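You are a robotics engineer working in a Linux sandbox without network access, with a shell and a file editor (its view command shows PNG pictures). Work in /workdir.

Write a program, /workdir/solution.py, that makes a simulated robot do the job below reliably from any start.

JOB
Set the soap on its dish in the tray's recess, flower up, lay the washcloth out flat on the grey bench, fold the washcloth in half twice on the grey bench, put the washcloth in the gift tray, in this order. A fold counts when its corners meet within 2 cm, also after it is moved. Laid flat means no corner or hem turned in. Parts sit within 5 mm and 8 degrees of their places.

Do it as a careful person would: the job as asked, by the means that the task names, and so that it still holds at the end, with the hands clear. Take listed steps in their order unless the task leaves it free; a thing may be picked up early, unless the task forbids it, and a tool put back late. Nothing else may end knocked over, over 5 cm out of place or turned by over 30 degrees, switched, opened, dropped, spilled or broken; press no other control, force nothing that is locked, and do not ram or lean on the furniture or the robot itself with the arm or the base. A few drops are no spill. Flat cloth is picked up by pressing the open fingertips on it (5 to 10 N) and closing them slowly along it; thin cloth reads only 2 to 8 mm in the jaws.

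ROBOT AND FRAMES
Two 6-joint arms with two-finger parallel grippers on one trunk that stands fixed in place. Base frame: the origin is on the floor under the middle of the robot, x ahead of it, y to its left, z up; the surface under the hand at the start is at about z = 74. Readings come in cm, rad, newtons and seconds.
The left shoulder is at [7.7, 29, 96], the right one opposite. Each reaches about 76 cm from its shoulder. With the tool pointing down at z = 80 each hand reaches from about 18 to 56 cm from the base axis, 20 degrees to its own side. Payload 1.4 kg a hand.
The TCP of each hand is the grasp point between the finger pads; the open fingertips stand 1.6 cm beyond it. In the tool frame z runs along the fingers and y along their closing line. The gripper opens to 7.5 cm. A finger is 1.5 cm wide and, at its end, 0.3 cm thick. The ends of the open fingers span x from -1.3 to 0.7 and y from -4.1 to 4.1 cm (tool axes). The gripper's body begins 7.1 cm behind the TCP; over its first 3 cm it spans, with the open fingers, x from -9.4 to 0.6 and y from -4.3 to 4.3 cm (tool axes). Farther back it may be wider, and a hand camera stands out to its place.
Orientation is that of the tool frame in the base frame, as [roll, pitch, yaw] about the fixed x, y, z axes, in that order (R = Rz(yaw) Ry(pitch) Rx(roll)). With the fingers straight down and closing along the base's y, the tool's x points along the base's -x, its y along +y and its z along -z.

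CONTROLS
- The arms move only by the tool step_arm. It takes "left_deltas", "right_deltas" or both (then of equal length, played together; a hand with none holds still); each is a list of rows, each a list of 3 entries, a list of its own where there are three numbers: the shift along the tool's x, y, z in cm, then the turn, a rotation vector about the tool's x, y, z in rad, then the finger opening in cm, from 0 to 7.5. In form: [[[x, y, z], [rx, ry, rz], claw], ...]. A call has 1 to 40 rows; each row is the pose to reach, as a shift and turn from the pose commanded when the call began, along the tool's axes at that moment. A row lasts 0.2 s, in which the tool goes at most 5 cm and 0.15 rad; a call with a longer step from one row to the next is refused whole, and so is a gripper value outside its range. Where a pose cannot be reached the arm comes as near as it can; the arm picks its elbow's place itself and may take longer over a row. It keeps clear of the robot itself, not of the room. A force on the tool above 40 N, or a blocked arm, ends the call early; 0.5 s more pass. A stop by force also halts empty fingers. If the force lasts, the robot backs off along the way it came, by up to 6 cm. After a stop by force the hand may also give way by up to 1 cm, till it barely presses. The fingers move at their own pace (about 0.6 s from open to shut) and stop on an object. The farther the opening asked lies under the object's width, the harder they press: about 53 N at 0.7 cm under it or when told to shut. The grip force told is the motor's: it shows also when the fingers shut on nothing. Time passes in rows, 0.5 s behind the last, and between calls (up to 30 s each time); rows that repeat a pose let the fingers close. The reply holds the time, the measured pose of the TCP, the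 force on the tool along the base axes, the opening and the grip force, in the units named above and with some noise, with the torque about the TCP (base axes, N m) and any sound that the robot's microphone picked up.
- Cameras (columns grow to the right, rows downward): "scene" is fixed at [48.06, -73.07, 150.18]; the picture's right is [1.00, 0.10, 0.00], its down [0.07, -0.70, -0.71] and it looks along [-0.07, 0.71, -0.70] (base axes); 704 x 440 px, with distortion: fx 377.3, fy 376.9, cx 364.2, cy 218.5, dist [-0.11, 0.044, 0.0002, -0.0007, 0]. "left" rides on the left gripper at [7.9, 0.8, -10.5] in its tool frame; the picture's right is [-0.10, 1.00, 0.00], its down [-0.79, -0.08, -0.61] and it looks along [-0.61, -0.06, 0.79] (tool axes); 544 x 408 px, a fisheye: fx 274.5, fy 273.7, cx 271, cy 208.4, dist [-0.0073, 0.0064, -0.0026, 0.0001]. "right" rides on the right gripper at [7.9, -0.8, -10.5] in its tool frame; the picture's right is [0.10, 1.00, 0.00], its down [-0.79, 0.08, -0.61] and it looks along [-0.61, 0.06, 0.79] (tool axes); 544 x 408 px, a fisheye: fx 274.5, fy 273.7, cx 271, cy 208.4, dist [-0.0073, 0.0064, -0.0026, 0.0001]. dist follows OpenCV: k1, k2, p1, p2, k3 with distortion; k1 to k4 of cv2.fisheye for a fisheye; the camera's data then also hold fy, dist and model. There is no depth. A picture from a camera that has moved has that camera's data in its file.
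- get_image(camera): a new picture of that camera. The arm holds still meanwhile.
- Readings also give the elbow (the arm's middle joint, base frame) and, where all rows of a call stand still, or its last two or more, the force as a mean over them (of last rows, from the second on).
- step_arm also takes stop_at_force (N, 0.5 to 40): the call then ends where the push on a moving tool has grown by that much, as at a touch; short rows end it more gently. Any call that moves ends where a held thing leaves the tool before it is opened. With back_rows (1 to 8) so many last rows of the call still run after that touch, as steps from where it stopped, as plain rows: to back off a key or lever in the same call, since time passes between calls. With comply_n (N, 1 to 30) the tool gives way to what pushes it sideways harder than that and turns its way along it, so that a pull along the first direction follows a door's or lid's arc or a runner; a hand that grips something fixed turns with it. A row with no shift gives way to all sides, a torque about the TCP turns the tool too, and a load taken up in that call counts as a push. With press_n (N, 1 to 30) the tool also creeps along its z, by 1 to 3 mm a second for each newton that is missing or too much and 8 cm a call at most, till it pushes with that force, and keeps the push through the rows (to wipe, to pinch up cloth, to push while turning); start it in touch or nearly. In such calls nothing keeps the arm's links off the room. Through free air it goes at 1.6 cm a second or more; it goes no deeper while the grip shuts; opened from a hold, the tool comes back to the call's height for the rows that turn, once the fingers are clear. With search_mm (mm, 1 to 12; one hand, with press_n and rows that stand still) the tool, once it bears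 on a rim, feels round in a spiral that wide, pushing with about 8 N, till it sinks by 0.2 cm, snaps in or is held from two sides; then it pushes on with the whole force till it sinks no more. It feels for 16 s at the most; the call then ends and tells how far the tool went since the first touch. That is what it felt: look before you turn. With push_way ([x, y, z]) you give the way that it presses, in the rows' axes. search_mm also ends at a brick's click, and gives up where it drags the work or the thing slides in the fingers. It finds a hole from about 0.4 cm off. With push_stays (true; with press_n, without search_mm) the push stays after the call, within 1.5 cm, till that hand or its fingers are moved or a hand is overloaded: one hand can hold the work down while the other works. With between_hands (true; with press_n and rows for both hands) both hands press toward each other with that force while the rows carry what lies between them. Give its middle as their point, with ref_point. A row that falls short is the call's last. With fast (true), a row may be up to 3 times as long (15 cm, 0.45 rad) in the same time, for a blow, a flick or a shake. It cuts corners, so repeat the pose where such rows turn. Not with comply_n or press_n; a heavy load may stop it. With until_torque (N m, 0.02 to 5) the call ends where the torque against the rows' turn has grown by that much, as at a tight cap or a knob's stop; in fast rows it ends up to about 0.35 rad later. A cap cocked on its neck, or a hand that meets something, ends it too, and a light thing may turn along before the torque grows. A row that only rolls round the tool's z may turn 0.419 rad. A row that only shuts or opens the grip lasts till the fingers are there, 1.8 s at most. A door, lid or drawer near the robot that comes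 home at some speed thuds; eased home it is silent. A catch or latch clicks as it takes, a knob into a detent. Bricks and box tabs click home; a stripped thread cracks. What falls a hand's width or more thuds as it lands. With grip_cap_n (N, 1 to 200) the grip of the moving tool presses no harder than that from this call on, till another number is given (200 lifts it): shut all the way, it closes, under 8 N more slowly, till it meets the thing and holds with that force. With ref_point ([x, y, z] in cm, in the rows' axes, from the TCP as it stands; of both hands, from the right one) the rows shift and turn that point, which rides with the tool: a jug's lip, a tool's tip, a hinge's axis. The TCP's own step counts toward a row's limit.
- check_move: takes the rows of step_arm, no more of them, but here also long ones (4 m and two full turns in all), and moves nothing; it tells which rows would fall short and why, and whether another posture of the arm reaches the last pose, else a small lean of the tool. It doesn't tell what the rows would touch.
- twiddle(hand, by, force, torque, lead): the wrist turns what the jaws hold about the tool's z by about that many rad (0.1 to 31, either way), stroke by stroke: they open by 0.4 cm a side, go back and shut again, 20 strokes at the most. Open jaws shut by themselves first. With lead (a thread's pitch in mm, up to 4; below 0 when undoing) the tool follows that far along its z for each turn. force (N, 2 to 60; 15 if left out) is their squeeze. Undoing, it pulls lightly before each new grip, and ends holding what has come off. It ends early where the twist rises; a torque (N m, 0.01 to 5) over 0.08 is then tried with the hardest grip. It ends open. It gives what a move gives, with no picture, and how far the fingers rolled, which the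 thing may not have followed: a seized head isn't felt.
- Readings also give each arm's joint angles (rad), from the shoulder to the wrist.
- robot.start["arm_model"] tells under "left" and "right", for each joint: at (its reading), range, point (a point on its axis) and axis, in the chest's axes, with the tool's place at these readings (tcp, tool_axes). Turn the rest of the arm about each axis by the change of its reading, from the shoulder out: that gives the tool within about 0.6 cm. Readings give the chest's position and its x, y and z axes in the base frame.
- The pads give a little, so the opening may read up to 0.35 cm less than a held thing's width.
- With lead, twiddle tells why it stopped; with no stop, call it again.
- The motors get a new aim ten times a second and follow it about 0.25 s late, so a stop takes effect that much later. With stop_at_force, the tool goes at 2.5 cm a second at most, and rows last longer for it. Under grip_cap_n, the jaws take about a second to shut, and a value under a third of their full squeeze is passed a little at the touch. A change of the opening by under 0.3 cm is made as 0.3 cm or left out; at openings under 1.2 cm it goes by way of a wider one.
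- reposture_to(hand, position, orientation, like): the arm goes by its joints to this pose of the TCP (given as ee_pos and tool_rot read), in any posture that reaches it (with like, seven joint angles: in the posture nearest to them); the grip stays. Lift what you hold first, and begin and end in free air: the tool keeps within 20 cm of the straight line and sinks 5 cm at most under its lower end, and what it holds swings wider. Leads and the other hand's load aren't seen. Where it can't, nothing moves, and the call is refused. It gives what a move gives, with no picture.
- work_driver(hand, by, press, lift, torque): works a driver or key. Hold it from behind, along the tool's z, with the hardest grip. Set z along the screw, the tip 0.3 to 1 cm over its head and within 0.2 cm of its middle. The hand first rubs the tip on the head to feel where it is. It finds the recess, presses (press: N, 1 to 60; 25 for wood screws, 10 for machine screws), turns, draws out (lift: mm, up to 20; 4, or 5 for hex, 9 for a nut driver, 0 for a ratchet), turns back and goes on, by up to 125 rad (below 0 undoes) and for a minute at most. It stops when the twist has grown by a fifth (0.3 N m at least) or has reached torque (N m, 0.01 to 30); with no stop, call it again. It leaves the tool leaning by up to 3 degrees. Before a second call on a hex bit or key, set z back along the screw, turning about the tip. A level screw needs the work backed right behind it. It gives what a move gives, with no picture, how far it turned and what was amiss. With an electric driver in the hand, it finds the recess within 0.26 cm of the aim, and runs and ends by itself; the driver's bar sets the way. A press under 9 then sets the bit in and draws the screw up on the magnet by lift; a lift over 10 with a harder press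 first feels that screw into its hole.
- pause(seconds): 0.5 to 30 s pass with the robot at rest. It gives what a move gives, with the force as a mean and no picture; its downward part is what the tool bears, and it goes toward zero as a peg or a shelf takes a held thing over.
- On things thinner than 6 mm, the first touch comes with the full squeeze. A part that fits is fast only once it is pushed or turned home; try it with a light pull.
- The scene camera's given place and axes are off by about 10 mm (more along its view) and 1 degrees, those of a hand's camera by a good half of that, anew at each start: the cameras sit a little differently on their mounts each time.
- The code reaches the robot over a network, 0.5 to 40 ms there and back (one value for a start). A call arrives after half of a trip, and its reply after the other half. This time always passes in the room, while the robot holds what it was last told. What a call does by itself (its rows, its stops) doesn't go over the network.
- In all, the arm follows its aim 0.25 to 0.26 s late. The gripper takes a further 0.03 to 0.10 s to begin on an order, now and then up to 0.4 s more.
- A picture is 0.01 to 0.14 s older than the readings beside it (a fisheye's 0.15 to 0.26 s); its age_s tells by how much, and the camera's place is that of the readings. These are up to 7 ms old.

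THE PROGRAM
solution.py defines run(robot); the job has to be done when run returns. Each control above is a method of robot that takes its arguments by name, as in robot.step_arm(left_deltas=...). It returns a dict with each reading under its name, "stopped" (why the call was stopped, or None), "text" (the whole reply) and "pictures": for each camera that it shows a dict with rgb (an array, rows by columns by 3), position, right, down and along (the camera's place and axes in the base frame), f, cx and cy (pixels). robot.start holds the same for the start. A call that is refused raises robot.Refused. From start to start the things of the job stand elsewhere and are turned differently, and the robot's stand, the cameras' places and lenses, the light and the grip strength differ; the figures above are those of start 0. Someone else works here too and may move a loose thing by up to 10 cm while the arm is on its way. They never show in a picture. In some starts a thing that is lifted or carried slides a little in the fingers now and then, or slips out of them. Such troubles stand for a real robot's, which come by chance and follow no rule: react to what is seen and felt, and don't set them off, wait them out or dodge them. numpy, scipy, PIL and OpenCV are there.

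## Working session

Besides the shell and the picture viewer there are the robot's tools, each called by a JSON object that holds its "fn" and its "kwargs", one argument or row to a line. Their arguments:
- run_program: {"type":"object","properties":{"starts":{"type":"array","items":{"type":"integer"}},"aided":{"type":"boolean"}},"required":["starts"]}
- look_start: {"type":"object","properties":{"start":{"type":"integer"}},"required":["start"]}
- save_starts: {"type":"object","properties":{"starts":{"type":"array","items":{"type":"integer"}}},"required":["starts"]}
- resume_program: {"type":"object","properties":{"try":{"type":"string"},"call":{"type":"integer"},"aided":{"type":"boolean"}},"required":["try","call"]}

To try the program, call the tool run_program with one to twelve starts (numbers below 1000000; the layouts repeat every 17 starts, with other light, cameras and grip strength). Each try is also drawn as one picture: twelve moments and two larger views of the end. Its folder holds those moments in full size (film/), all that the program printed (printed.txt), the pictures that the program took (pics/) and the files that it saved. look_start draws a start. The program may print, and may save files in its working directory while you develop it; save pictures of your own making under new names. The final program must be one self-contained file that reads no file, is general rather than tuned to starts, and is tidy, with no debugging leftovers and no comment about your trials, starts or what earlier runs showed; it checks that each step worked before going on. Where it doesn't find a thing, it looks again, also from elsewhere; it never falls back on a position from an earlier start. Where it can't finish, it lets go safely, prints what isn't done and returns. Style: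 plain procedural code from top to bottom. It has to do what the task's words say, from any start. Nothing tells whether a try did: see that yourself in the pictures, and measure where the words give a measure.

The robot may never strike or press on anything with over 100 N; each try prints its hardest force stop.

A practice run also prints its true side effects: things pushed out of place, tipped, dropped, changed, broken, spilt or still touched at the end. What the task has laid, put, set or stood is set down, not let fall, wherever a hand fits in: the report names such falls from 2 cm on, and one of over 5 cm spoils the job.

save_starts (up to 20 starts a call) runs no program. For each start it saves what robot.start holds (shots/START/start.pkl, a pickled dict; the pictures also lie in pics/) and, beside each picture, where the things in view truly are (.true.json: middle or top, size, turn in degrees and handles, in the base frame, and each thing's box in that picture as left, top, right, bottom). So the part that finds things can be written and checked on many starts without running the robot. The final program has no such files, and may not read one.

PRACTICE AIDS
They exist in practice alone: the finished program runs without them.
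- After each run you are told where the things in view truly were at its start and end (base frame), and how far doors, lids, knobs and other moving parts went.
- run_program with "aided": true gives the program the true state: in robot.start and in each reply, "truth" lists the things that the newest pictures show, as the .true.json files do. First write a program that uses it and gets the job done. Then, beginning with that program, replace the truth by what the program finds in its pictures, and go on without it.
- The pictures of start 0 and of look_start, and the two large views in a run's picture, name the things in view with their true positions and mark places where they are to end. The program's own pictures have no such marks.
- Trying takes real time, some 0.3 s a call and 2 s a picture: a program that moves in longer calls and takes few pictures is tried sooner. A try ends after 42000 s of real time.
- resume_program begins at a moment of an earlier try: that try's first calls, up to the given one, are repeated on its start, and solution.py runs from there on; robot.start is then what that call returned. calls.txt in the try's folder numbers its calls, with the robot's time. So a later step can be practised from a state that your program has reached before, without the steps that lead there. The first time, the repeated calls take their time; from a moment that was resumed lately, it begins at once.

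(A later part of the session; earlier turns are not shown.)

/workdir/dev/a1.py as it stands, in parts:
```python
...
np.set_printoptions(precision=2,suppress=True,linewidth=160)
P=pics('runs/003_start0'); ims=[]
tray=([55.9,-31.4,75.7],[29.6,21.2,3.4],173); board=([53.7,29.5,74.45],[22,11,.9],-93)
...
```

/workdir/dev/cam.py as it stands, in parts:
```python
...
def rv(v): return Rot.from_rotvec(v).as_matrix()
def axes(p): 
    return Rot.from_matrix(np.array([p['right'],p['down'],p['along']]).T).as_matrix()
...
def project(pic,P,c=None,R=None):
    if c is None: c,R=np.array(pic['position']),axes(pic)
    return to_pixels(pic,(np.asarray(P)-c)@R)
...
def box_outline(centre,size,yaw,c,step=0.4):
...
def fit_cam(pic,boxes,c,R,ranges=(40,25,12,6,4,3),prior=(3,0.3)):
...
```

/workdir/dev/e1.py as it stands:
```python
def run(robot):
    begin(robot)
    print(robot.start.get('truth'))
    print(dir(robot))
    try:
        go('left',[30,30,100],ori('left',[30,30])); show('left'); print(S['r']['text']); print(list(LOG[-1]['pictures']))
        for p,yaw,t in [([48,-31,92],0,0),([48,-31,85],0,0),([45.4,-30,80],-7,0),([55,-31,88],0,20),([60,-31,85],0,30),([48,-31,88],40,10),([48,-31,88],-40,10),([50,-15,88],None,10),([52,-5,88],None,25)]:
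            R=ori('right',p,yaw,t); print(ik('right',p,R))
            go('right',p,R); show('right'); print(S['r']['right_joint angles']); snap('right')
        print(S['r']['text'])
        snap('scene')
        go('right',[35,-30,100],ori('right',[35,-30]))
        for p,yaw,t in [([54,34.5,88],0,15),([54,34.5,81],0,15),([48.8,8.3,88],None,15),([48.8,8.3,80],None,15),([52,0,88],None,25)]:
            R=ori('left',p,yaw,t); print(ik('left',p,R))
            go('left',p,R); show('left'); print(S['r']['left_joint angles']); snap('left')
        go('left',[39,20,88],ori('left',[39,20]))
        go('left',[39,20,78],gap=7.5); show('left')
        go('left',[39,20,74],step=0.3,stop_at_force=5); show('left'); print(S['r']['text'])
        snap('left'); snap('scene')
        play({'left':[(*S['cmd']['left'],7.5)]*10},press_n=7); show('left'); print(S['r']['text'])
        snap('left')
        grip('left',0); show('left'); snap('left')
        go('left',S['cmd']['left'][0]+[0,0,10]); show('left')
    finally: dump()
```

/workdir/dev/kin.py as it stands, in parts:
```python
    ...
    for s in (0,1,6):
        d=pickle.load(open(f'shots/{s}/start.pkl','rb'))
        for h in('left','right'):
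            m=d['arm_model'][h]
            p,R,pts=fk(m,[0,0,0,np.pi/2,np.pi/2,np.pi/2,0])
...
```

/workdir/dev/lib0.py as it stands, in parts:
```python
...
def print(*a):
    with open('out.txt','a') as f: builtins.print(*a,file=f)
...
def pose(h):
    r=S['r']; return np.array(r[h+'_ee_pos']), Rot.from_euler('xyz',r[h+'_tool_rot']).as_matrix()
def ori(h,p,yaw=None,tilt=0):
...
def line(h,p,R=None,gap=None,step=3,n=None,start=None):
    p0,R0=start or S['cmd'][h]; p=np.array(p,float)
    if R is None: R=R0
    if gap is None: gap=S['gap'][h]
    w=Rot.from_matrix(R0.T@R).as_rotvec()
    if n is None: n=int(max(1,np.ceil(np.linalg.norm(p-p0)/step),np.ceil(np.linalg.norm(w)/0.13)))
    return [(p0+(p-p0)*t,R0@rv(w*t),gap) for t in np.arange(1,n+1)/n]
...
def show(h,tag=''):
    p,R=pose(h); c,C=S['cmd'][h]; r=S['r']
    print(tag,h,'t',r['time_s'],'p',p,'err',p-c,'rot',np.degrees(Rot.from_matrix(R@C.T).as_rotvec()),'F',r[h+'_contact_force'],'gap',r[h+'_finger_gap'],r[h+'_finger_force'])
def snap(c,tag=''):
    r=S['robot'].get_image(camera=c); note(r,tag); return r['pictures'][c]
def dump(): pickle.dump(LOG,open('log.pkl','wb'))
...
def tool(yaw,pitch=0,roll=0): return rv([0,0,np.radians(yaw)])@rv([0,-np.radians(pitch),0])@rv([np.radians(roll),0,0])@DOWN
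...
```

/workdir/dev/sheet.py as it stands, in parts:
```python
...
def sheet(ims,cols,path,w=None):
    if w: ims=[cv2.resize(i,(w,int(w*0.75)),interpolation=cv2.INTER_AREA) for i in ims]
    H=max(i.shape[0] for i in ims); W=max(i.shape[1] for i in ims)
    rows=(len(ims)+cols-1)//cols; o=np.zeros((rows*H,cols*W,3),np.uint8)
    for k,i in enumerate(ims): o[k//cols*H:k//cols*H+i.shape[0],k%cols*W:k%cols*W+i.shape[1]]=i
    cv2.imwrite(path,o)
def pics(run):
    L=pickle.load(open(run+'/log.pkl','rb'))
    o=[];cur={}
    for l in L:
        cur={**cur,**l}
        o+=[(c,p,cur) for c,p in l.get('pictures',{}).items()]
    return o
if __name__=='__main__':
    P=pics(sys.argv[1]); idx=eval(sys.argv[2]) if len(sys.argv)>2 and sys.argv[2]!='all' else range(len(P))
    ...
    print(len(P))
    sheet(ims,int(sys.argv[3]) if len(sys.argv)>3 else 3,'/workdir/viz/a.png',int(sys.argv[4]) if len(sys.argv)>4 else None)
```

{"fn": "run_program", "kwargs": {
  "starts": [0,2,3,8,9,12,13,15],
  "aided": true
}}

```text
start 0: the program ran to its end; ended at 110 s after 102 calls; force stops 0; side effects: none; picture: runs/005_start0/film.png
truly, at the start (base frame, cm): wooden gift tray middle [55.9, -31.4, 75.7], turned 173.0 degrees; soap dish middle [54.0, 34.5, 76.1], turned -3.0 degrees; round soap middle [48.8, 8.3, 75.2], turned -11.0 degrees; washcloth middle [52.7, -4.7, 76.4], its own corners [[55.6, 1.1, 74.3], [46.8, -4.0, 74.3], [49.0, -19.6, 75.3], [58.9, 1.4, 74.3]], 31% lying open; grey bench top [73.5, -3.5, 74.0], turned -90.0 degrees; gift tray top [60.1, -31.9, 74.6], turned 173.0 degrees; dish board middle [53.7, 29.5, 74.4], turned -93.0 degrees
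truly, at the end (base frame, cm): wooden gift tray middle [55.9, -31.4, 75.7], turned 173.0 degrees; soap dish middle [54.0, 34.5, 76.1], turned -3.0 degrees; round soap middle [48.8, 8.3, 75.2], turned -11.0 degrees; washcloth middle [52.7, -4.7, 76.4], its own corners [[55.6, 1.1, 74.3], [46.8, -4.0, 74.3], [49.0, -19.6, 75.3], [58.9, 1.4, 74.3]], 31% lying open; grey bench top [73.5, -3.5, 74.0], turned -90.0 degrees; gift tray top [60.1, -31.9, 74.6], turned 173.0 degrees; dish board middle [53.7, 29.5, 74.4], turned -93.0 degrees

start 2: the program ran to its end; ended at 115 s after 102 calls; force stops 0; side effects: none; picture: runs/005_start2/film.png
truly, at the start (base frame, cm): wooden gift tray middle [38.8, -30.9, 75.7], turned -178.0 degrees; soap dish middle [24.8, 25.7, 75.2], turned 171.0 degrees; round soap middle [33.9, 10.5, 75.2], turned 24.0 degrees; washcloth middle [37.7, -4.8, 76.4], its own corners [[40.6, 1.1, 74.3], [31.8, -4.0, 74.3], [34.0, -20.1, 74.3], [43.7, 1.4, 74.3]], 31% lying open; grey bench top [58.5, -3.5, 74.0], turned -90.0 degrees; gift tray top [43.0, -30.7, 74.6], turned -178.0 degrees; dish board middle [37.6, 27.9, 74.4], turned -90.0 degrees
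truly, at the end (base frame, cm): wooden gift tray middle [38.8, -30.9, 75.7], turned -178.0 degrees; soap dish middle [24.8, 25.7, 75.2], turned 171.0 degrees; round soap middle [33.9, 10.5, 75.2], turned 24.0 degrees; washcloth middle [37.7, -4.8, 76.4], its own corners [[40.6, 1.1, 74.3], [31.8, -4.0, 74.3], [34.0, -20.1, 74.3], [43.7, 1.4, 74.3]], 31% lying open; grey bench top [58.5, -3.5, 74.0], turned -90.0 degrees; gift tray top [43.0, -30.7, 74.6], turned -178.0 degrees; dish board middle [37.6, 27.9, 74.4], turned -90.0 degrees

start 3: the program ran to its end; ended at 109 s after 102 calls; force stops 0; side effects: none; picture: runs/005_start3/film.png
truly, at the start (base frame, cm): wooden gift tray middle [47.1, -32.5, 75.7], turned 165.0 degrees; soap dish middle [45.6, 32.5, 76.1], turned -3.0 degrees; round soap middle [30.7, 21.0, 75.2], turned -85.0 degrees; washcloth middle [42.7, -4.7, 76.4], its own corners [[45.6, 1.1, 74.3], [36.8, -4.0, 74.3], [39.1, -19.0, 75.8], [48.8, 1.6, 74.3]], 31% lying open; grey bench top [63.5, -3.5, 74.0], turned -90.0 degrees; gift tray top [51.2, -33.6, 74.6], turned 165.0 degrees; dish board middle [45.3, 27.5, 74.4], turned -93.0 degrees
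truly, at the end (base frame, cm): wooden gift tray middle [47.1, -32.5, 75.7], turned 165.0 degrees; soap dish middle [45.6, 32.5, 76.1], turned -3.0 degrees; round soap middle [30.7, 21.0, 75.2], turned -85.0 degrees; washcloth middle [42.7, -4.7, 76.4], its own corners [[45.6, 1.1, 74.3], [36.8, -4.0, 74.3], [39.1, -19.0, 75.8], [48.8, 1.6, 74.3]], 31% lying open; grey bench top [63.5, -3.5, 74.0], turned -90.0 degrees; gift tray top [51.2, -33.6, 74.6], turned 165.0 degrees; dish board middle [45.3, 27.5, 74.4], turned -93.0 degrees

start 8: the program ran to its end; ended at 113 s after 102 calls; force stops 0; side effects: none; picture: runs/005_start8/film.png
truly, at the start (base frame, cm): wooden gift tray middle [53.7, -40.6, 75.7], turned -158.0 degrees; soap dish middle [63.4, -11.6, 75.2], turned -41.0 degrees; round soap middle [36.4, 17.1, 75.2], turned 96.0 degrees; washcloth middle [47.6, -14.8, 76.5], its own corners [[50.6, -9.0, 74.3], [41.8, -14.0, 74.3], [44.0, -30.2, 74.3], [53.5, -8.6, 74.3]], 31% lying open; grey bench top [68.5, -13.5, 74.0], turned -90.0 degrees; gift tray top [57.6, -39.1, 74.6], turned -158.0 degrees; dish board middle [50.9, 17.8, 74.4], turned -72.0 degrees
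truly, at the end (base frame, cm): wooden gift tray middle [53.7, -40.6, 75.7], turned -158.0 degrees; soap dish middle [63.4, -11.6, 75.2], turned -41.0 degrees; round soap middle [36.4, 17.1, 75.2], turned 96.0 degrees; washcloth middle [47.6, -14.8, 76.5], its own corners [[50.6, -9.0, 74.3], [41.8, -14.0, 74.3], [44.0, -30.2, 74.3], [53.5, -8.6, 74.3]], 31% lying open; grey bench top [68.5, -13.5, 74.0], turned -90.0 degrees; gift tray top [57.6, -39.1, 74.6], turned -158.0 degrees; dish board middle [50.9, 17.8, 74.4], turned -72.0 degrees

start 9: the program ran to its end; ended at 104 s after 102 calls; force stops 0; side effects: none; picture: runs/005_start9/film.png
truly, at the start (base frame, cm): wooden gift tray middle [42.6, -36.1, 75.7], turned 179.0 degrees; soap dish middle [43.1, 32.7, 76.1], turned 10.0 degrees; round soap middle [27.8, 26.9, 75.2], turned 105.0 degrees; washcloth middle [42.6, -4.8, 76.5], its own corners [[45.6, 1.1, 74.3], [36.8, -4.0, 74.3], [39.0, -20.2, 74.3], [48.5, 1.4, 74.3]], 31% lying open; grey bench top [63.5, -3.5, 74.0], turned -90.0 degrees; gift tray top [46.8, -36.1, 74.6], turned 179.0 degrees; dish board middle [44.0, 27.7, 74.4], turned -80.0 degrees
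truly, at the end (base frame, cm): wooden gift tray middle [42.6, -36.1, 75.7], turned 179.0 degrees; soap dish middle [43.1, 32.7, 76.1], turned 10.0 degrees; round soap middle [27.8, 26.9, 75.2], turned 105.0 degrees; washcloth middle [42.6, -4.8, 76.5], its own corners [[45.6, 1.1, 74.3], [36.8, -4.0, 74.3], [39.0, -20.2, 74.3], [48.5, 1.4, 74.3]], 31% lying open; grey bench top [63.5, -3.5, 74.0], turned -90.0 degrees; gift tray top [46.8, -36.1, 74.6], turned 179.0 degrees; dish board middle [44.0, 27.7, 74.4], turned -80.0 degrees

start 12: the program ran to its end; ended at 111 s after 102 calls; force stops 0; side effects: none; picture: runs/005_start12/film.png
truly, at the start (base frame, cm): wooden gift tray middle [52.8, -29.3, 75.7], turned 175.0 degrees; soap dish middle [41.0, 24.6, 75.2], turned 29.0 degrees; round soap middle [55.2, -9.3, 75.2], turned -111.0 degrees; washcloth middle [52.5, 0.2, 76.4], its own corners [[55.6, 6.0, 74.3], [46.8, 1.0, 74.3], [48.8, -15.3, 74.3], [61.9, 6.5, 74.4]], 32% lying open; grey bench top [73.5, 1.5, 74.0], turned -90.0 degrees; gift tray top [57.0, -29.7, 74.6], turned 175.0 degrees; dish board middle [55.6, 36.2, 74.4], turned -78.0 degrees
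truly, at the end (base frame, cm): wooden gift tray middle [52.8, -29.3, 75.7], turned 175.0 degrees; soap dish middle [41.0, 24.6, 75.2], turned 29.0 degrees; round soap middle [55.2, -9.3, 75.2], turned -111.0 degrees; washcloth middle [52.5, 0.2, 76.4], its own corners [[55.6, 6.0, 74.3], [46.8, 1.0, 74.3], [48.8, -15.3, 74.3], [61.9, 6.5, 74.4]], 32% lying open; grey bench top [73.5, 1.5, 74.0], turned -90.0 degrees; gift tray top [57.0, -29.7, 74.6], turned 175.0 degrees; dish board middle [55.6, 36.2, 74.4], turned -78.0 degrees

start 13: the program ran to its end; ended at 108 s after 102 calls; force stops 0; side effects: none; picture: runs/005_start13/film.png
truly, at the start (base frame, cm): wooden gift tray middle [47.0, -36.0, 75.7], turned -174.0 degrees; soap dish middle [45.1, 31.4, 76.1], turned -5.0 degrees; round soap middle [43.1, 7.5, 75.2], turned -98.0 degrees; washcloth middle [42.6, -9.8, 76.5], its own corners [[45.6, -3.9, 74.3], [36.8, -9.0, 74.3], [39.0, -25.2, 74.3], [48.5, -3.6, 74.3]], 31% lying open; grey bench top [63.5, -8.5, 74.0], turned -90.0 degrees; gift tray top [51.2, -35.5, 74.6], turned -174.0 degrees; dish board middle [44.7, 26.5, 74.4], turned -95.0 degrees
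truly, at the end (base frame, cm): wooden gift tray middle [47.0, -36.0, 75.7], turned -174.0 degrees; soap dish middle [45.1, 31.4, 76.1], turned -5.0 degrees; round soap middle [43.1, 7.5, 75.2], turned -98.0 degrees; washcloth middle [42.6, -9.8, 76.5], its own corners [[45.6, -3.9, 74.3], [36.8, -9.0, 74.3], [39.0, -25.2, 74.3], [48.5, -3.6, 74.3]], 31% lying open; grey bench top [63.5, -8.5, 74.0], turned -90.0 degrees; gift tray top [51.2, -35.5, 74.6], turned -174.0 degrees; dish board middle [44.7, 26.5, 74.4], turned -95.0 degrees

start 15: the program ran to its end; ended at 122 s after 102 calls; force stops 0; side effects: none; picture: runs/005_start15/film.png
truly, at the start (base frame, cm): wooden gift tray middle [47.9, -33.1, 75.7], turned 169.0 degrees; soap dish middle [47.6, 32.2, 76.1], turned -29.0 degrees; round soap middle [58.5, -4.0, 75.2], turned 144.0 degrees; washcloth middle [42.6, -4.8, 76.5], its own corners [[45.6, 1.1, 74.3], [36.8, -4.0, 74.3], [39.0, -20.2, 74.3], [48.5, 1.4, 74.3]], 31% lying open; grey bench top [63.5, -3.5, 74.0], turned -90.0 degrees; gift tray top [52.0, -33.9, 74.6], turned 169.0 degrees; dish board middle [45.2, 27.9, 74.4], turned -119.0 degrees
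truly, at the end (base frame, cm): wooden gift tray middle [47.9, -33.1, 75.7], turned 169.0 degrees; soap dish middle [47.6, 32.2, 76.1], turned -29.0 degrees; round soap middle [58.5, -4.0, 75.2], turned 144.0 degrees; washcloth middle [42.6, -4.8, 76.5], its own corners [[45.6, 1.1, 74.3], [36.8, -4.0, 74.3], [39.0, -20.2, 74.3], [48.5, 1.4, 74.3]], 31% lying open; grey bench top [63.5, -3.5, 74.0], turned -90.0 degrees; gift tray top [52.0, -33.9, 74.6], turned 169.0 degrees; dish board middle [45.2, 27.9, 74.4], turned -119.0 degrees
```

```bash
cd /workdir; cat runs/005_start*/out.txt | cut -c1-150
cat > dev/a2.py <<'E'
import sys; sys.path.insert(0,'dev')
from cam import *; from sheet import *; from kin import fk
np.set_printoptions(precision=2,suppress=True,linewidth=180)
def edges(pic,boxes,c,R,rg):
    w,dark=pic['w'],pic['dark']; H,W=w.shape; out=[]
    for bi,b in enumerate(boxes):
        P,T=box_outline(*b,c,0.8); u=project(pic,P,c,R); t=project(pic,P+0.05*T,c,R)-u; t/=np.linalg.norm(t,axis=1)[:,None]
        n=np.c_[t[:,1],-t[:,0]]; n*=np.sign(((u-project(pic,P+0.02*(np.array(b[0])-P),c,R))*n).sum(1))[:,None]
        s=np.arange(-rg-2,rg+2.01,0.25); q=u[:,None]+s[None,:,None]*n[:,None]
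        at=lambda im,d: map_coordinates(im,[q[...,1]+d*n[:,1:2],q[...,0]+d*n[:,:1]],order=1,mode='nearest')
        g=-gaussian_filter1d(at(w,0),4,axis=1,order=1)*4
        g2=g*(at(w,3)<18)
        k=g2.argmax(1).clip(1,len(s)-2); i=np.arange(len(u))
        a,b_,d=g[i,k-1],g[i,k],g[i,k+1]; fr=np.clip(0.5*(a-d)/(a-2*b_+d-1e-9),-1,1)*.25
        m=q[i,k]+fr[:,None]*n
        ok=(g2[i,k]>5)&(m[:,0]>3)&(m[:,0]<W-4)&(m[:,1]>3)&(m[:,1]<H-4)&(u[:,0]>3)&(u[:,0]<W-4)&(u[:,1]>3)&(u[:,1]<H-4)
        ok[ok]&=dark[m[ok,1].round().astype(int),m[ok,0].round().astype(int)]==0
        out.append((bi,((P-b[0])@rv([0,0,np.radians(b[2])]))[ok],n[ok],m[ok]))
    return out
def load(run):
    P=pics(run); st=pickle.load(open(run+'/log.pkl','rb'))[0]
    T={t['name']:t for t in st['truth']}
    boxes=[(np.array(T[k]['centre'][:2]+[74+T[k]['size'][2]/2]),T[k]['size'],T[k]['yaw']) for k in('wooden gift tray','dish board')]
    for h,p,l in P:
        im=p['rgb'].astype(float); p['w']=im[...,0]-im[...,2]
        p['dark']=cv2.dilate(((im.max(2)<70)&(np.abs(p['w'])<14)).astype(np.uint8),np.ones((5,5)))
    return P,st,boxes,T
def torques(q):
    # gravity lever arms about joints 2,3,4 and 5
    a2=q[1]; a3=q[1]+q[3]-0.24; a4=q[1]+q[3]+q[4]
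    t4=np.sin(a4)*np.cos(q[5]-np.pi/2)*1.0; t3=t4+2.6*np.sin(a3); t2=t3+4*np.sin(a2)
    return np.array([0,t2,0,t3,t4,np.cos(a4)*np.sin(q[5]-np.pi/2),0])
def cam_of(x,model,h,p,l,mode):
    q=np.array(l[h+'_joint angles']); t=np.array(l[h+'_ee_pos']); T=Rot.from_euler('xyz',l[h+'_tool_rot']).as_matrix()
    dq=np.insert(x[:6],2,0)
    if mode>=1: dq=dq+torques(q)*np.array([0,x[12],0,x[13],x[14],x[15],0])
    if mode>=2: dq=dq+np.insert(x[16:22],2,0)*l.get('dir',0)
    p0,R0,_=fk(model,q); p1,R1,_=fk(model,q+dq); D=R1@R0.T
    t1,T1=t+p1-p0,D@T
    c=T.T@(np.array(p['position'])-t); C=T.T@axes(p)
    return t1+T1@(c+x[6:9]), T1@rv(x[9:12])@C, t1, T1
SIG=np.r_[[.08]*6,[.5]*3,[.012]*3,[.03]*4,[.01]*6]
if __name__=='__main__':
  res={}
  for s in map(int,sys.argv[1:]):
    P,st,boxes,T=load(f'runs/005_start{s}')
    for h in('left','right'):
        V=[(p,l) for c,p,l in P if c==h and l['tag'] in('cal','low')]; model=st['arm_model'][h]
        prev=None
        for p,l in V:
            q=np.array(l[h+'_joint angles']); l['dir']=np.sign(q-prev) if prev is not None else 0*q; prev=q
        x=np.zeros(28)
        def bx(x): return [(b[0]+[x[22+3*i],x[23+3*i],0],b[1],b[2]+x[24+3*i]) for i,b in enumerate(boxes)]
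        def solve(x,mode,rg):
            E=[edges(p,bx(x),*cam_of(x,model,h,p,l,mode)[:2],rg) for p,l in V]
            def f(x):
                r=[]; B=bx(x)
                for (p,l),e in zip(V,E):
                    c,R=cam_of(x,model,h,p,l,mode)[:2]
                    for bi,Q,n,m in e: r.append(((project(p,Q@rv([0,0,np.radians(B[bi][2])]).T+B[bi][0],c,R)-m)*n).sum(1))
                return np.r_[np.concatenate(r)*0.5,x/np.r_[SIG,[.01,.01,.3]*2]*max(1,rg/6)]
            o=least_squares(f,x,loss='soft_l1' if rg>20 else 'cauchy',f_scale=max(0.5,rg/8),x_scale=np.r_[SIG,[.03,.03,.3]*2],max_nfev=8)
            r=np.abs(o.fun[:-28]*2); return o.x,np.percentile(r,[50,80]),len(r)
        for rg in(45,25,12,6,4): x,e,n=solve(x,0,rg)
        for mode in(0,1,2):
            for rg in(4,3): x,e,n=solve(x,mode,rg)
            d=np.array([cam_of(x,model,h,p,l,mode)[2]-l[h+'_ee_pos'] for p,l in V])
            print(s,h[0],mode,'e',e,n,'dq',np.degrees(x[:6]).round(1),'mt',x[6:9],np.degrees(x[9:12]).round(1),'sag',np.degrees(x[12:16]) if mode else '',np.degrees(x[16:22]) if mode==2 else '','dtcp',d.mean(0).round(1),flush=True)
            res[s,h,mode]=x
    pickle.dump(res,open(f'dev/cal_{sys.argv[1]}.pkl','wb'))
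E
export OMP_NUM_THREADS=1; time (python3 dev/a2.py 0 2 > /tmp/a.txt & python3 dev/a2.py 9 13 > /tmp/b.txt; wait); cat /tmp/a.txt /tmp/b.txt
```

```text
press right t 51.1 p [39.36 -7.74 75.79] err [-0.14 -0.04 -1.21] rot [-0.33  0.12 -0.04] F [0.1, -0.2, 6.4] gap 0.0 40.7
press left t 104.2 p [39.64 -1.8  75.62] err [ 0.14 -0.1  -1.38] rot [ 0.23 -0.22  0.25] F [-3.2, 2.5, 7.4] gap 0.0 40.6
press right t 50.0 p [39.49 -2.88 75.62] err [-0.01 -0.08 -1.38] rot [ 0.17 -0.16 -0.08] F [-0.7, 0.1, 5.7] gap 0.0 39.9
press left t 105.7 p [39.4   3.08 75.84] err [-0.1  -0.12 -1.16] rot [0.14 0.03 0.35] F [-2.9, 2.0, 6.7] gap 0.0 39.9
press right t 51.4 p [ 29.47 -12.83  75.64] err [-0.03 -0.03 -1.36] rot [-0.27  0.02 -0.24] F [0.7, -0.1, 6.6] gap 0.0 41.9
press left t 102.7 p [29.68 -6.89 75.94] err [ 0.18 -0.09 -1.06] rot [-0.03 -0.27  0.34] F [2.9, -5.4, 9.1] gap 0.0 41.9
press right t 57.1 p [29.38 -7.87 75.69] err [-0.12 -0.07 -1.31] rot [ 0.07  0.06 -0.08] F [-2.3, -1.1, 7.0] gap 0.0 43.4
press left t 116.1 p [29.36 -1.89 75.91] err [-0.14 -0.09 -1.09] rot [-0.05  0.36  0.22] F [-3.2, 3.4, 7.0] gap 0.0 43.9
press right t 51.3 p [24.48 -7.83 75.8 ] err [-0.02 -0.03 -1.2 ] rot [-0.29 -0.25 -0.2 ] F [1.2, 1.3, 8.2] gap 0.0 44.9
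press left t 109.9 p [24.65 -1.7  75.78] err [ 0.15  0.1  -1.22] rot [ 0.29 -0.27  0.02] F [0.1, -0.4, 6.7] gap 0.0 45.2
press right t 50.0 p [29.45 -7.74 75.67] err [-0.05 -0.04 -1.33] rot [-0.35 -0.1   0.02] F [-1.6, -0.9, 7.7] gap 0.0 40.9
press left t 103.8 p [29.38 -1.63 75.75] err [-0.12  0.07 -1.25] rot [-0.08 -0.09  0.13] F [-1.8, 2.3, 7.5] gap 0.0 40.8
STOP  stopped in row 14 (left hand): the arm was blocked (forearm on something outside); the commanded pose is now the measured one
press right t 52.0 p [ 34.33 -17.82  75.58] err [-0.17 -0.02 -1.42] rot [-0.21 -0.03  0.41] F [-1.0, 1.0, 6.0] gap 0.0 39.8
press left t 107.1 p [ 35.22 -11.26  76.49] err [ 0.72  0.54 -0.51] rot [ 0.5  -0.58  0.26] F [-4.3, 4.0, 6.1] gap 0.0 39.4
STOP  stopped in row 20 (left hand): the arm was blocked (forearm on something outside); the commanded pose is now the measured one
press right t 50.5 p [29.57 -7.78 75.72] err [ 0.07  0.02 -1.28] rot [-0.15 -0.14 -0.08] F [-2.7, -1.9, 8.0] gap 0.0 43.5
press left t 98.9 p [29.58 -1.88 75.66] err [ 0.08 -0.08 -1.34] rot [-0.19  0.26  0.22] F [-1.7, 1.1, 7.2] gap 0.0 43.2
0 l 0 e [0.46 1.06] 2019 dq [0.3 0.4 0.3 5.4 1.1 0.2] mt [ 0.99  0.12 -0.87] [-0.1 -0.2 -0. ] sag   dtcp [-2.2  0.6 -0.5]
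0 l 1 e [0.35 0.95] 2030 dq [0.1 0.5 0.4 6.3 1.  0.1] mt [ 1.11  0.04 -0.38] [-0.1 -0.5  0. ] sag [-0.02 -0.43  1.35  0.92]  dtcp [-2.2  0.7 -0.1]
0 l 2 e [0.35 0.83] 2031 dq [0.1 0.2 0.6 6.4 1.1 0.1] mt [ 1.15  0.08 -0.37] [-0.1 -0.6 -0. ] sag [ 0.   -0.38  1.11  0.89] [ 0.05  0.    0.08  0.07 -0.03 -0.03] dtcp [-2.4  0.8 -0. ]
0 r 0 e [0.41 0.93] 2059 dq [-2.6  0.4 -0.3 -3.7 -1.1  0.4] mt [-0.81  0.44  0.51] [ 0.4  0.1 -0.1] sag   dtcp [ 1.8 -1.2  0.1]
0 r 1 e [0.4 1. ] 2064 dq [-2.5 -0.2  0.5 -3.5 -1.   0.5] mt [-0.84  0.42  0.71] [ 0.4  0.  -0.1] sag [ 0.04 -0.19  0.28  0.49]  dtcp [ 1.6 -1.1  0.2]
0 r 2 e [0.34 0.79] 2073 dq [-2.5 -0.5  1.1 -4.  -1.   0.5] mt [-0.88  0.42  0.6 ] [ 0.4  0.2 -0.1] sag [ 0.07 -0.25  0.39 -0.07] [ 0.01  0.04  0.04  0.05 -0.09 -0.14] dtcp [ 1.5 -1.1  0.1]
2 l 0 e [0.51 1.14] 1718 dq [ 0.1  0.3  0.4 -1.9 -0.1  1.5] mt [ 0.02  0.1  -0.65] [ 0.5  0.  -0. ] sag   dtcp [ 0.5 -0.3 -0.4]
2 l 1 e [0.35 0.83] 1721 dq [ 0.2 -0.8  0.9 -1.5 -0.5  1.7] mt [ 0.08 -0.09 -0.24] [ 0.  -0.1  0. ] sag [ 0.11 -0.23  1.56  0.34]  dtcp [ 0.3 -0.4 -0. ]
2 l 2 e [0.3  0.69] 1721 dq [ 0.3 -0.4 -0.5 -1.2 -0.4  1.6] mt [ 0.15 -0.01 -0.11] [ 0.  -0.1  0. ] sag [ 0.08  0.09  0.77 -0.39] [-0.1   0.07 -0.02 -0.17 -0.17 -0.03] dtcp [ 0.5 -0.5  0.1]
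2 r 0 e [0.36 0.82] 1917 dq [-0.7  0.1  0.5 -3.5  0.7  1.1] mt [ 0.65 -0.18 -0.32] [ 0.1 -0.7  0.1] sag   dtcp [ 1.2 -0.4 -0.3]
2 r 1 e [0.37 0.72] 1920 dq [-0.9 -0.9  1.8 -2.7  0.6  1. ] mt [ 0.68 -0.06  0.19] [ 0.3 -0.8  0.1] sag [ 0.12 -0.67  1.71  0.73]  dtcp [ 1.  -0.4  0.2]
2 r 2 e [0.33 0.58] 1919 dq [-0.9 -1.3  1.4 -2.6  0.5  1. ] mt [ 0.66 -0.01  0.17] [ 0.3 -0.7  0. ] sag [ 0.23 -0.51  1.44  0.67] [-0.04  0.    0.09  0.   -0.05  0.01] dtcp [ 1.  -0.5  0.2]
9 l 0 e [0.44 0.96] 1600 dq [-0.8 -0.2  1.2  0.7 -0.2  1.2] mt [-0.27 -0.21 -0.1 ] [-0.4 -0.2  0. ] sag   dtcp [-0.7  0.5 -0.4]
9 l 1 e [0.45 0.86] 1610 dq [-0.8 -0.7  1.   1.6 -0.2  1.2] mt [-0.2  -0.19  0.42] [-0.4 -0.3  0.1] sag [ 0.08 -0.26  1.33  0.64]  dtcp [-0.7  0.5  0.1]
9 l 2 e [0.4  0.77] 1615 dq [-0.8 -0.1  0.7  1.7 -0.3  1.1] mt [-0.2  -0.25  0.34] [-0.6 -0.3  0. ] sag [ 0.04 -0.35  1.19  0.8 ] [-0.07 -0.07 -0.04 -0.08  0.03 -0.04] dtcp [-0.6  0.4  0.1]
9 r 0 e [0.53 1.14] 1860 dq [-0.5  0.7  0.5 -0.  -0.   2.1] mt [ 0.79 -0.77 -1.31] [-0.  -0.2 -0. ] sag   dtcp [-0.2 -0.2 -0.6]
9 r 1 e [0.48 1.1 ] 1882 dq [-0.6 -0.6  1.6  0.2  0.   2.1] mt [ 0.86 -0.69 -1.07] [-0.  -0.4 -0. ] sag [ 0.22 -0.35  1.07  0.61]  dtcp [-0.4 -0.3 -0.5]
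9 r 2 e [0.41 0.99] 1895 dq [-0.7 -0.8  2.   0.   0.   2. ] mt [ 0.86 -0.63 -1.01] [ 0.  -0.3  0. ] sag [ 0.19 -0.38  0.96  0.28] [ 0.03  0.02 -0.04 -0.06 -0.09 -0.16] dtcp [-0.5 -0.4 -0.4]
13 l 0 e [0.44 1.03] 1536 dq [-1.3  1.   0.5  2.7 -2.5  6. ] mt [-0.37 -0.19 -0.2 ] [-0.5  0.1  0. ] sag   dtcp [-1.3  0.  -0.6]
13 l 1 e [0.45 0.87] 1537 dq [-1.4  0.2 -0.   3.  -2.5  5.9] mt [-0.4  -0.18  0.1 ] [-0.5 -0.1  0.1] sag [0.08 0.26 0.26 0.62]  dtcp [-1.4  0.1 -0.4]
13 l 2 e [0.38 0.78] 1533 dq [-1.3  0.4 -1.   3.2 -2.4  5.9] mt [-0.41 -0.16  0.15] [-0.4 -0.   0.1] sag [ 0.05  0.51 -0.02  0.58] [-0.05  0.03 -0.   -0.09 -0.01 -0.07] dtcp [-1.4  0.1 -0.3]
13 r 0 e [0.55 1.18] 2110 dq [-0.4  0.1  0.5 -3.1  1.6  1.8] mt [ 0.68  0.47 -0.84] [0.2 0.  0. ] sag   dtcp [ 1.  -0.5 -0.3]
13 r 1 e [0.5  1.22] 2111 dq [-0.3  0.   0.7 -3.4  1.6  1.8] mt [ 0.62  0.44 -0.98] [0.2 0.2 0. ] sag [ 0.02  0.04 -0.15 -0.26]  dtcp [ 1.  -0.4 -0.4]
13 r 2 e [0.39 0.85] 2108 dq [-0.2 -0.1  1.4 -3.5  1.6  1.8] mt [ 0.62  0.38 -0.93] [0.2 0.3 0. ] sag [ 0.03 -0.23  0.21 -0.71] [-0.07 -0.02 -0.03 -0.04 -0.12 -0.21] dtcp [ 1.  -0.4 -0.4]
real	1m59.373s
user	3m49.375s
sys	0m1.026s
```

```bash
cd /workdir
cat > dev/a3.py <<'E'
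import sys; sys.path.insert(0,'dev')
from a2 import *
res={**pickle.load(open('dev/cal_0.pkl','rb')),**pickle.load(open('dev/cal_9.pkl','rb'))}
ims=[]
for s in (0,2,9,13):
    P=pics(f'runs/005_start{s}')
    for h in('left','right'):
      for tag in('gap4','press'):
        V=[(p,l) for c,p,l in P if c==h and l['tag']==tag]
        if not V: continue
        p,l=V[0]; x=res[s,h,1]
        t=np.array(l[h+'_ee_pos']); T=Rot.from_euler('xyz',l[h+'_tool_rot']).as_matrix()
        c=T.T@(np.array(p['position'])-t); C=T.T@axes(p); g=l[h+'_finger_gap']/2
        if tag=='gap4': print(s,h,c,p['f'],p['cx'],p['cy'])
        Q=np.array([[a,sg*g,z] for sg in(-1,1) for a,z in((0,1.6),(0.7,1.6),(0,0))])
        u0=project(p,Q,c,C); u1=project(p,Q,c+x[6:9],rv(x[9:12])@C)
        o=(u0.mean(0)-[66,45]).astype(int); k=3
        im=p['rgb'][o[1]:o[1]+90,o[0]:o[0]+132,::-1]; im=cv2.resize((255*(im/255)**0.6).astype(np.uint8),None,fx=k,fy=k,interpolation=cv2.INTER_CUBIC)
        for u,col in((u0,(0,0,255)),(u1,(0,255,0))):
            for a in u: cv2.circle(im,tuple(((a-o+.5)*k).astype(int)),2,col,-1)
        cv2.putText(im,f'{s}{h}',(3,15),0,.6,(0,255,255),1); ims.append(im)
sheet(ims,4,'viz/a.png')
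E
rm viz/a.png; python3 dev/a3.py
```

```text
0 left [  7.86   0.84 -10.44] 274.5 271.0 208.4
0 right [  7.92  -0.72 -10.49] 274.5 271.0 208.4
2 left [  7.9    0.85 -10.42] 274.5 271.0 208.4
2 right [  7.96  -0.78 -10.48] 274.5 271.0 208.4
9 left [  7.85   0.79 -10.45] 274.5 271.0 208.4
9 right [  7.89  -0.78 -10.48] 274.5 271.0 208.4
13 left [  7.86   0.76 -10.46] 274.5 271.0 208.4
13 right [  7.93  -0.73 -10.48] 274.5 271.0 208.4
```

View /workdir/viz/a.png

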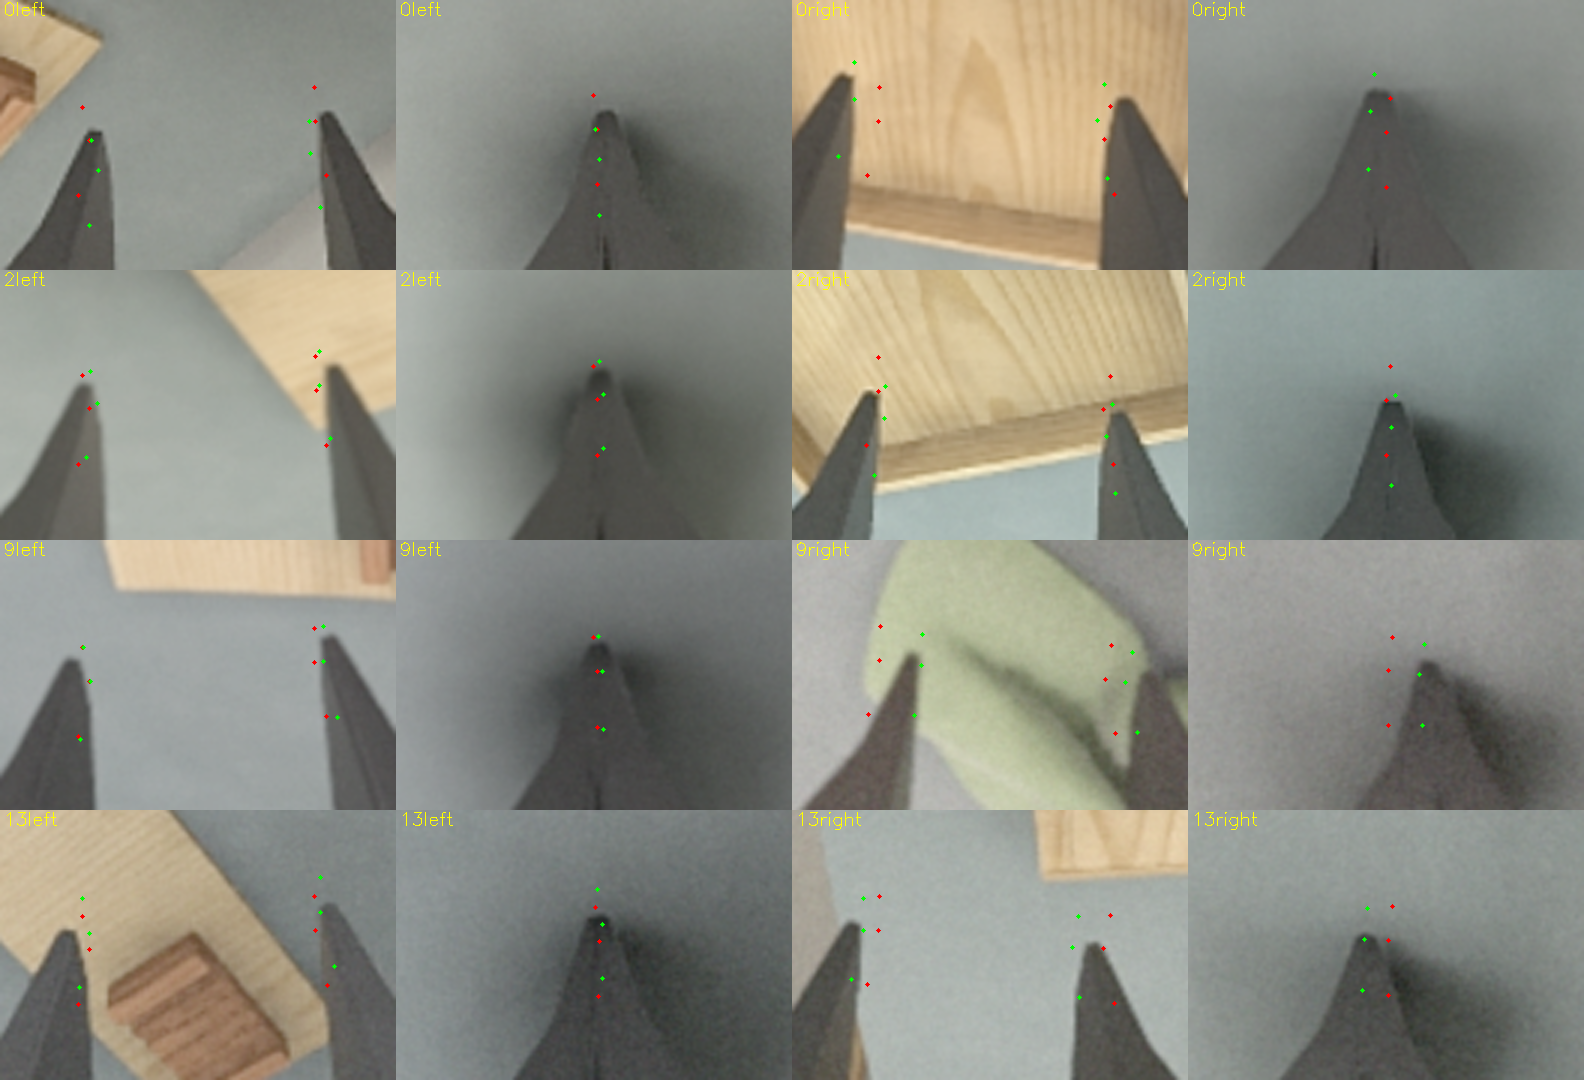

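```bash
cd /workdir; cat > dev/a4.py <<'E'
import sys; sys.path.insert(0,'dev')
from a2 import *
P=pics('runs/003_start0')
tray=([55.9,-31.4,75.7],[29.6,21.2,3.4],173); board=([53.7,29.5,74.45],[22,11,.9],-93)
def ortho(p,c,R,cen,yaw,z,wx,wy,k):
    a,b=np.meshgrid(np.arange(-wy*k,wy*k)/k,np.arange(-wx*k,wx*k)/k)
    Q=np.stack([b,a,0*a],-1)@rv([0,0,np.radians(yaw)]).T+[cen[0],cen[1],z]
    u=project(p,Q,c,R).astype(np.float32); im=cv2.remap(p['rgb'][:,:,::-1],u[...,0],u[...,1],cv2.INTER_CUBIC)
    for i in range(-int(wy),int(wy)+1): cv2.line(im,(int((i+wy)*k),0),(int((i+wy)*k),8),(255,0,0),1); cv2.putText(im,str(i),(int((i+wy)*k)-5,20),0,.4,(255,0,0),1)
    for i in range(-int(wx),int(wx)+1): cv2.line(im,(0,int((i+wx)*k)),(8,int((i+wx)*k)),(255,0,0),1); cv2.putText(im,str(i),(10,int((i+wx)*k)+4),0,.4,(255,0,0),1)
    return im
ims=[]
for k in(1,2,5):
    p=P[k][1]; c,R,_,_=fit_cam(p,[tray],np.array(p['position']),axes(p))
    cen=np.array(tray[0])+rv([0,0,np.radians(-7)])@[-10,0,0]; print(rv([0,0,np.radians(7)])@(c-cen)+[0,0,75.7])
    ims.append(ortho(p,c,R,cen,-7,77.4,5.5,6.5,40))
for k,z in((10,77.4),(11,77.4),(11,74.9)):
    p=P[k][1]; c,R,_,_=fit_cam(p,[board],np.array(p['position']),axes(p)); print(rv([0,0,np.radians(3)])@(c-[54,34.5,0]))
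    ims.append(ortho(p,c,R,[54,34.5],-3,z,5.5,6.5,40))
ims[3:]=[(255*(i/255)**.7).astype(np.uint8) for i in ims[3:]]
sheet(ims,3,'viz/a.png')
E
rm viz/a.png; python3 dev/a4.py
```

```text
[-5.34 -1.86 94.27]
[-8.06 -0.6  88.8 ]
[-4.29 -6.18 95.96]
[-11.15  -0.65  97.59]
[-11.22  -0.28  91.07]
[-11.22  -0.28  91.07]
```

View /workdir/viz/a.png

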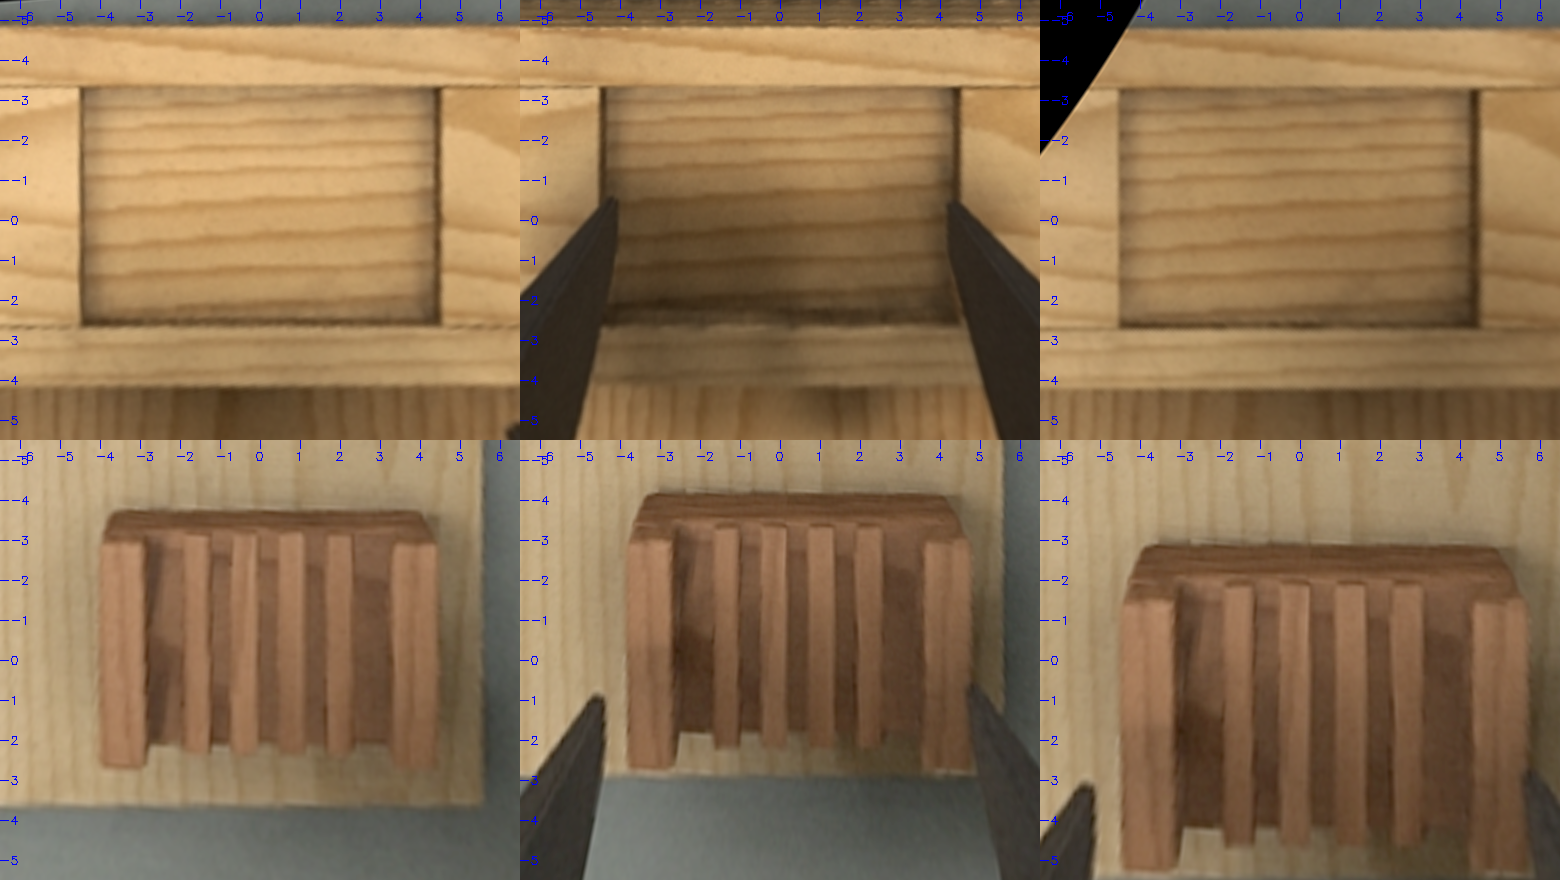

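```bash
cd /workdir
cat > dev/a5.py <<'E'
import pickle,numpy as np,cv2,sys
sys.path.insert(0,'dev'); from sheet import sheet
from cam import *
ims=[]
for s in range(17):
    d=pickle.load(open(f'shots/{s}/start.pkl','rb'))
    for c,p in d['pictures'].items():
        im=cv2.GaussianBlur(p['rgb'].astype(np.float32),(0,0),1)
        X,Y=np.meshgrid(np.arange(34,70,.2),np.arange(-45,40,.2)); u=project(p,np.stack([X,Y,74+0*X],-1)).astype(np.float32)
        o=cv2.remap(im,u[...,0],u[...,1],cv2.INTER_NEAREST).reshape(-1,3); o=o[o.max(1)>60]+5
        a,b=np.log(o[:,0]/o[:,1]),np.log(o[:,1]/o[:,2])
        H=np.histogram2d(b,a,bins=(150,150),range=((-.3,.9),(-.4,.8)))[0]
        v=cv2.applyColorMap((np.log1p(H)*40).clip(0,255).astype(np.uint8),cv2.COLORMAP_INFERNO)
        for t in (0,.4): 
            cv2.line(v,(int((t+.4)*125),0),(int((t+.4)*125),150),(80,80,80)); cv2.line(v,(0,int((t+.3)*125)),(150,int((t+.3)*125)),(80,80,80))
        cv2.putText(v,f'{s}{c[0]} {np.median(o):.0f}',(2,12),0,.4,(255,255,255)); ims.append(v)
sheet(ims,9,'viz/a.png')
E
rm viz/a.png; python3 dev/a5.py
```

```text
(no output)
```

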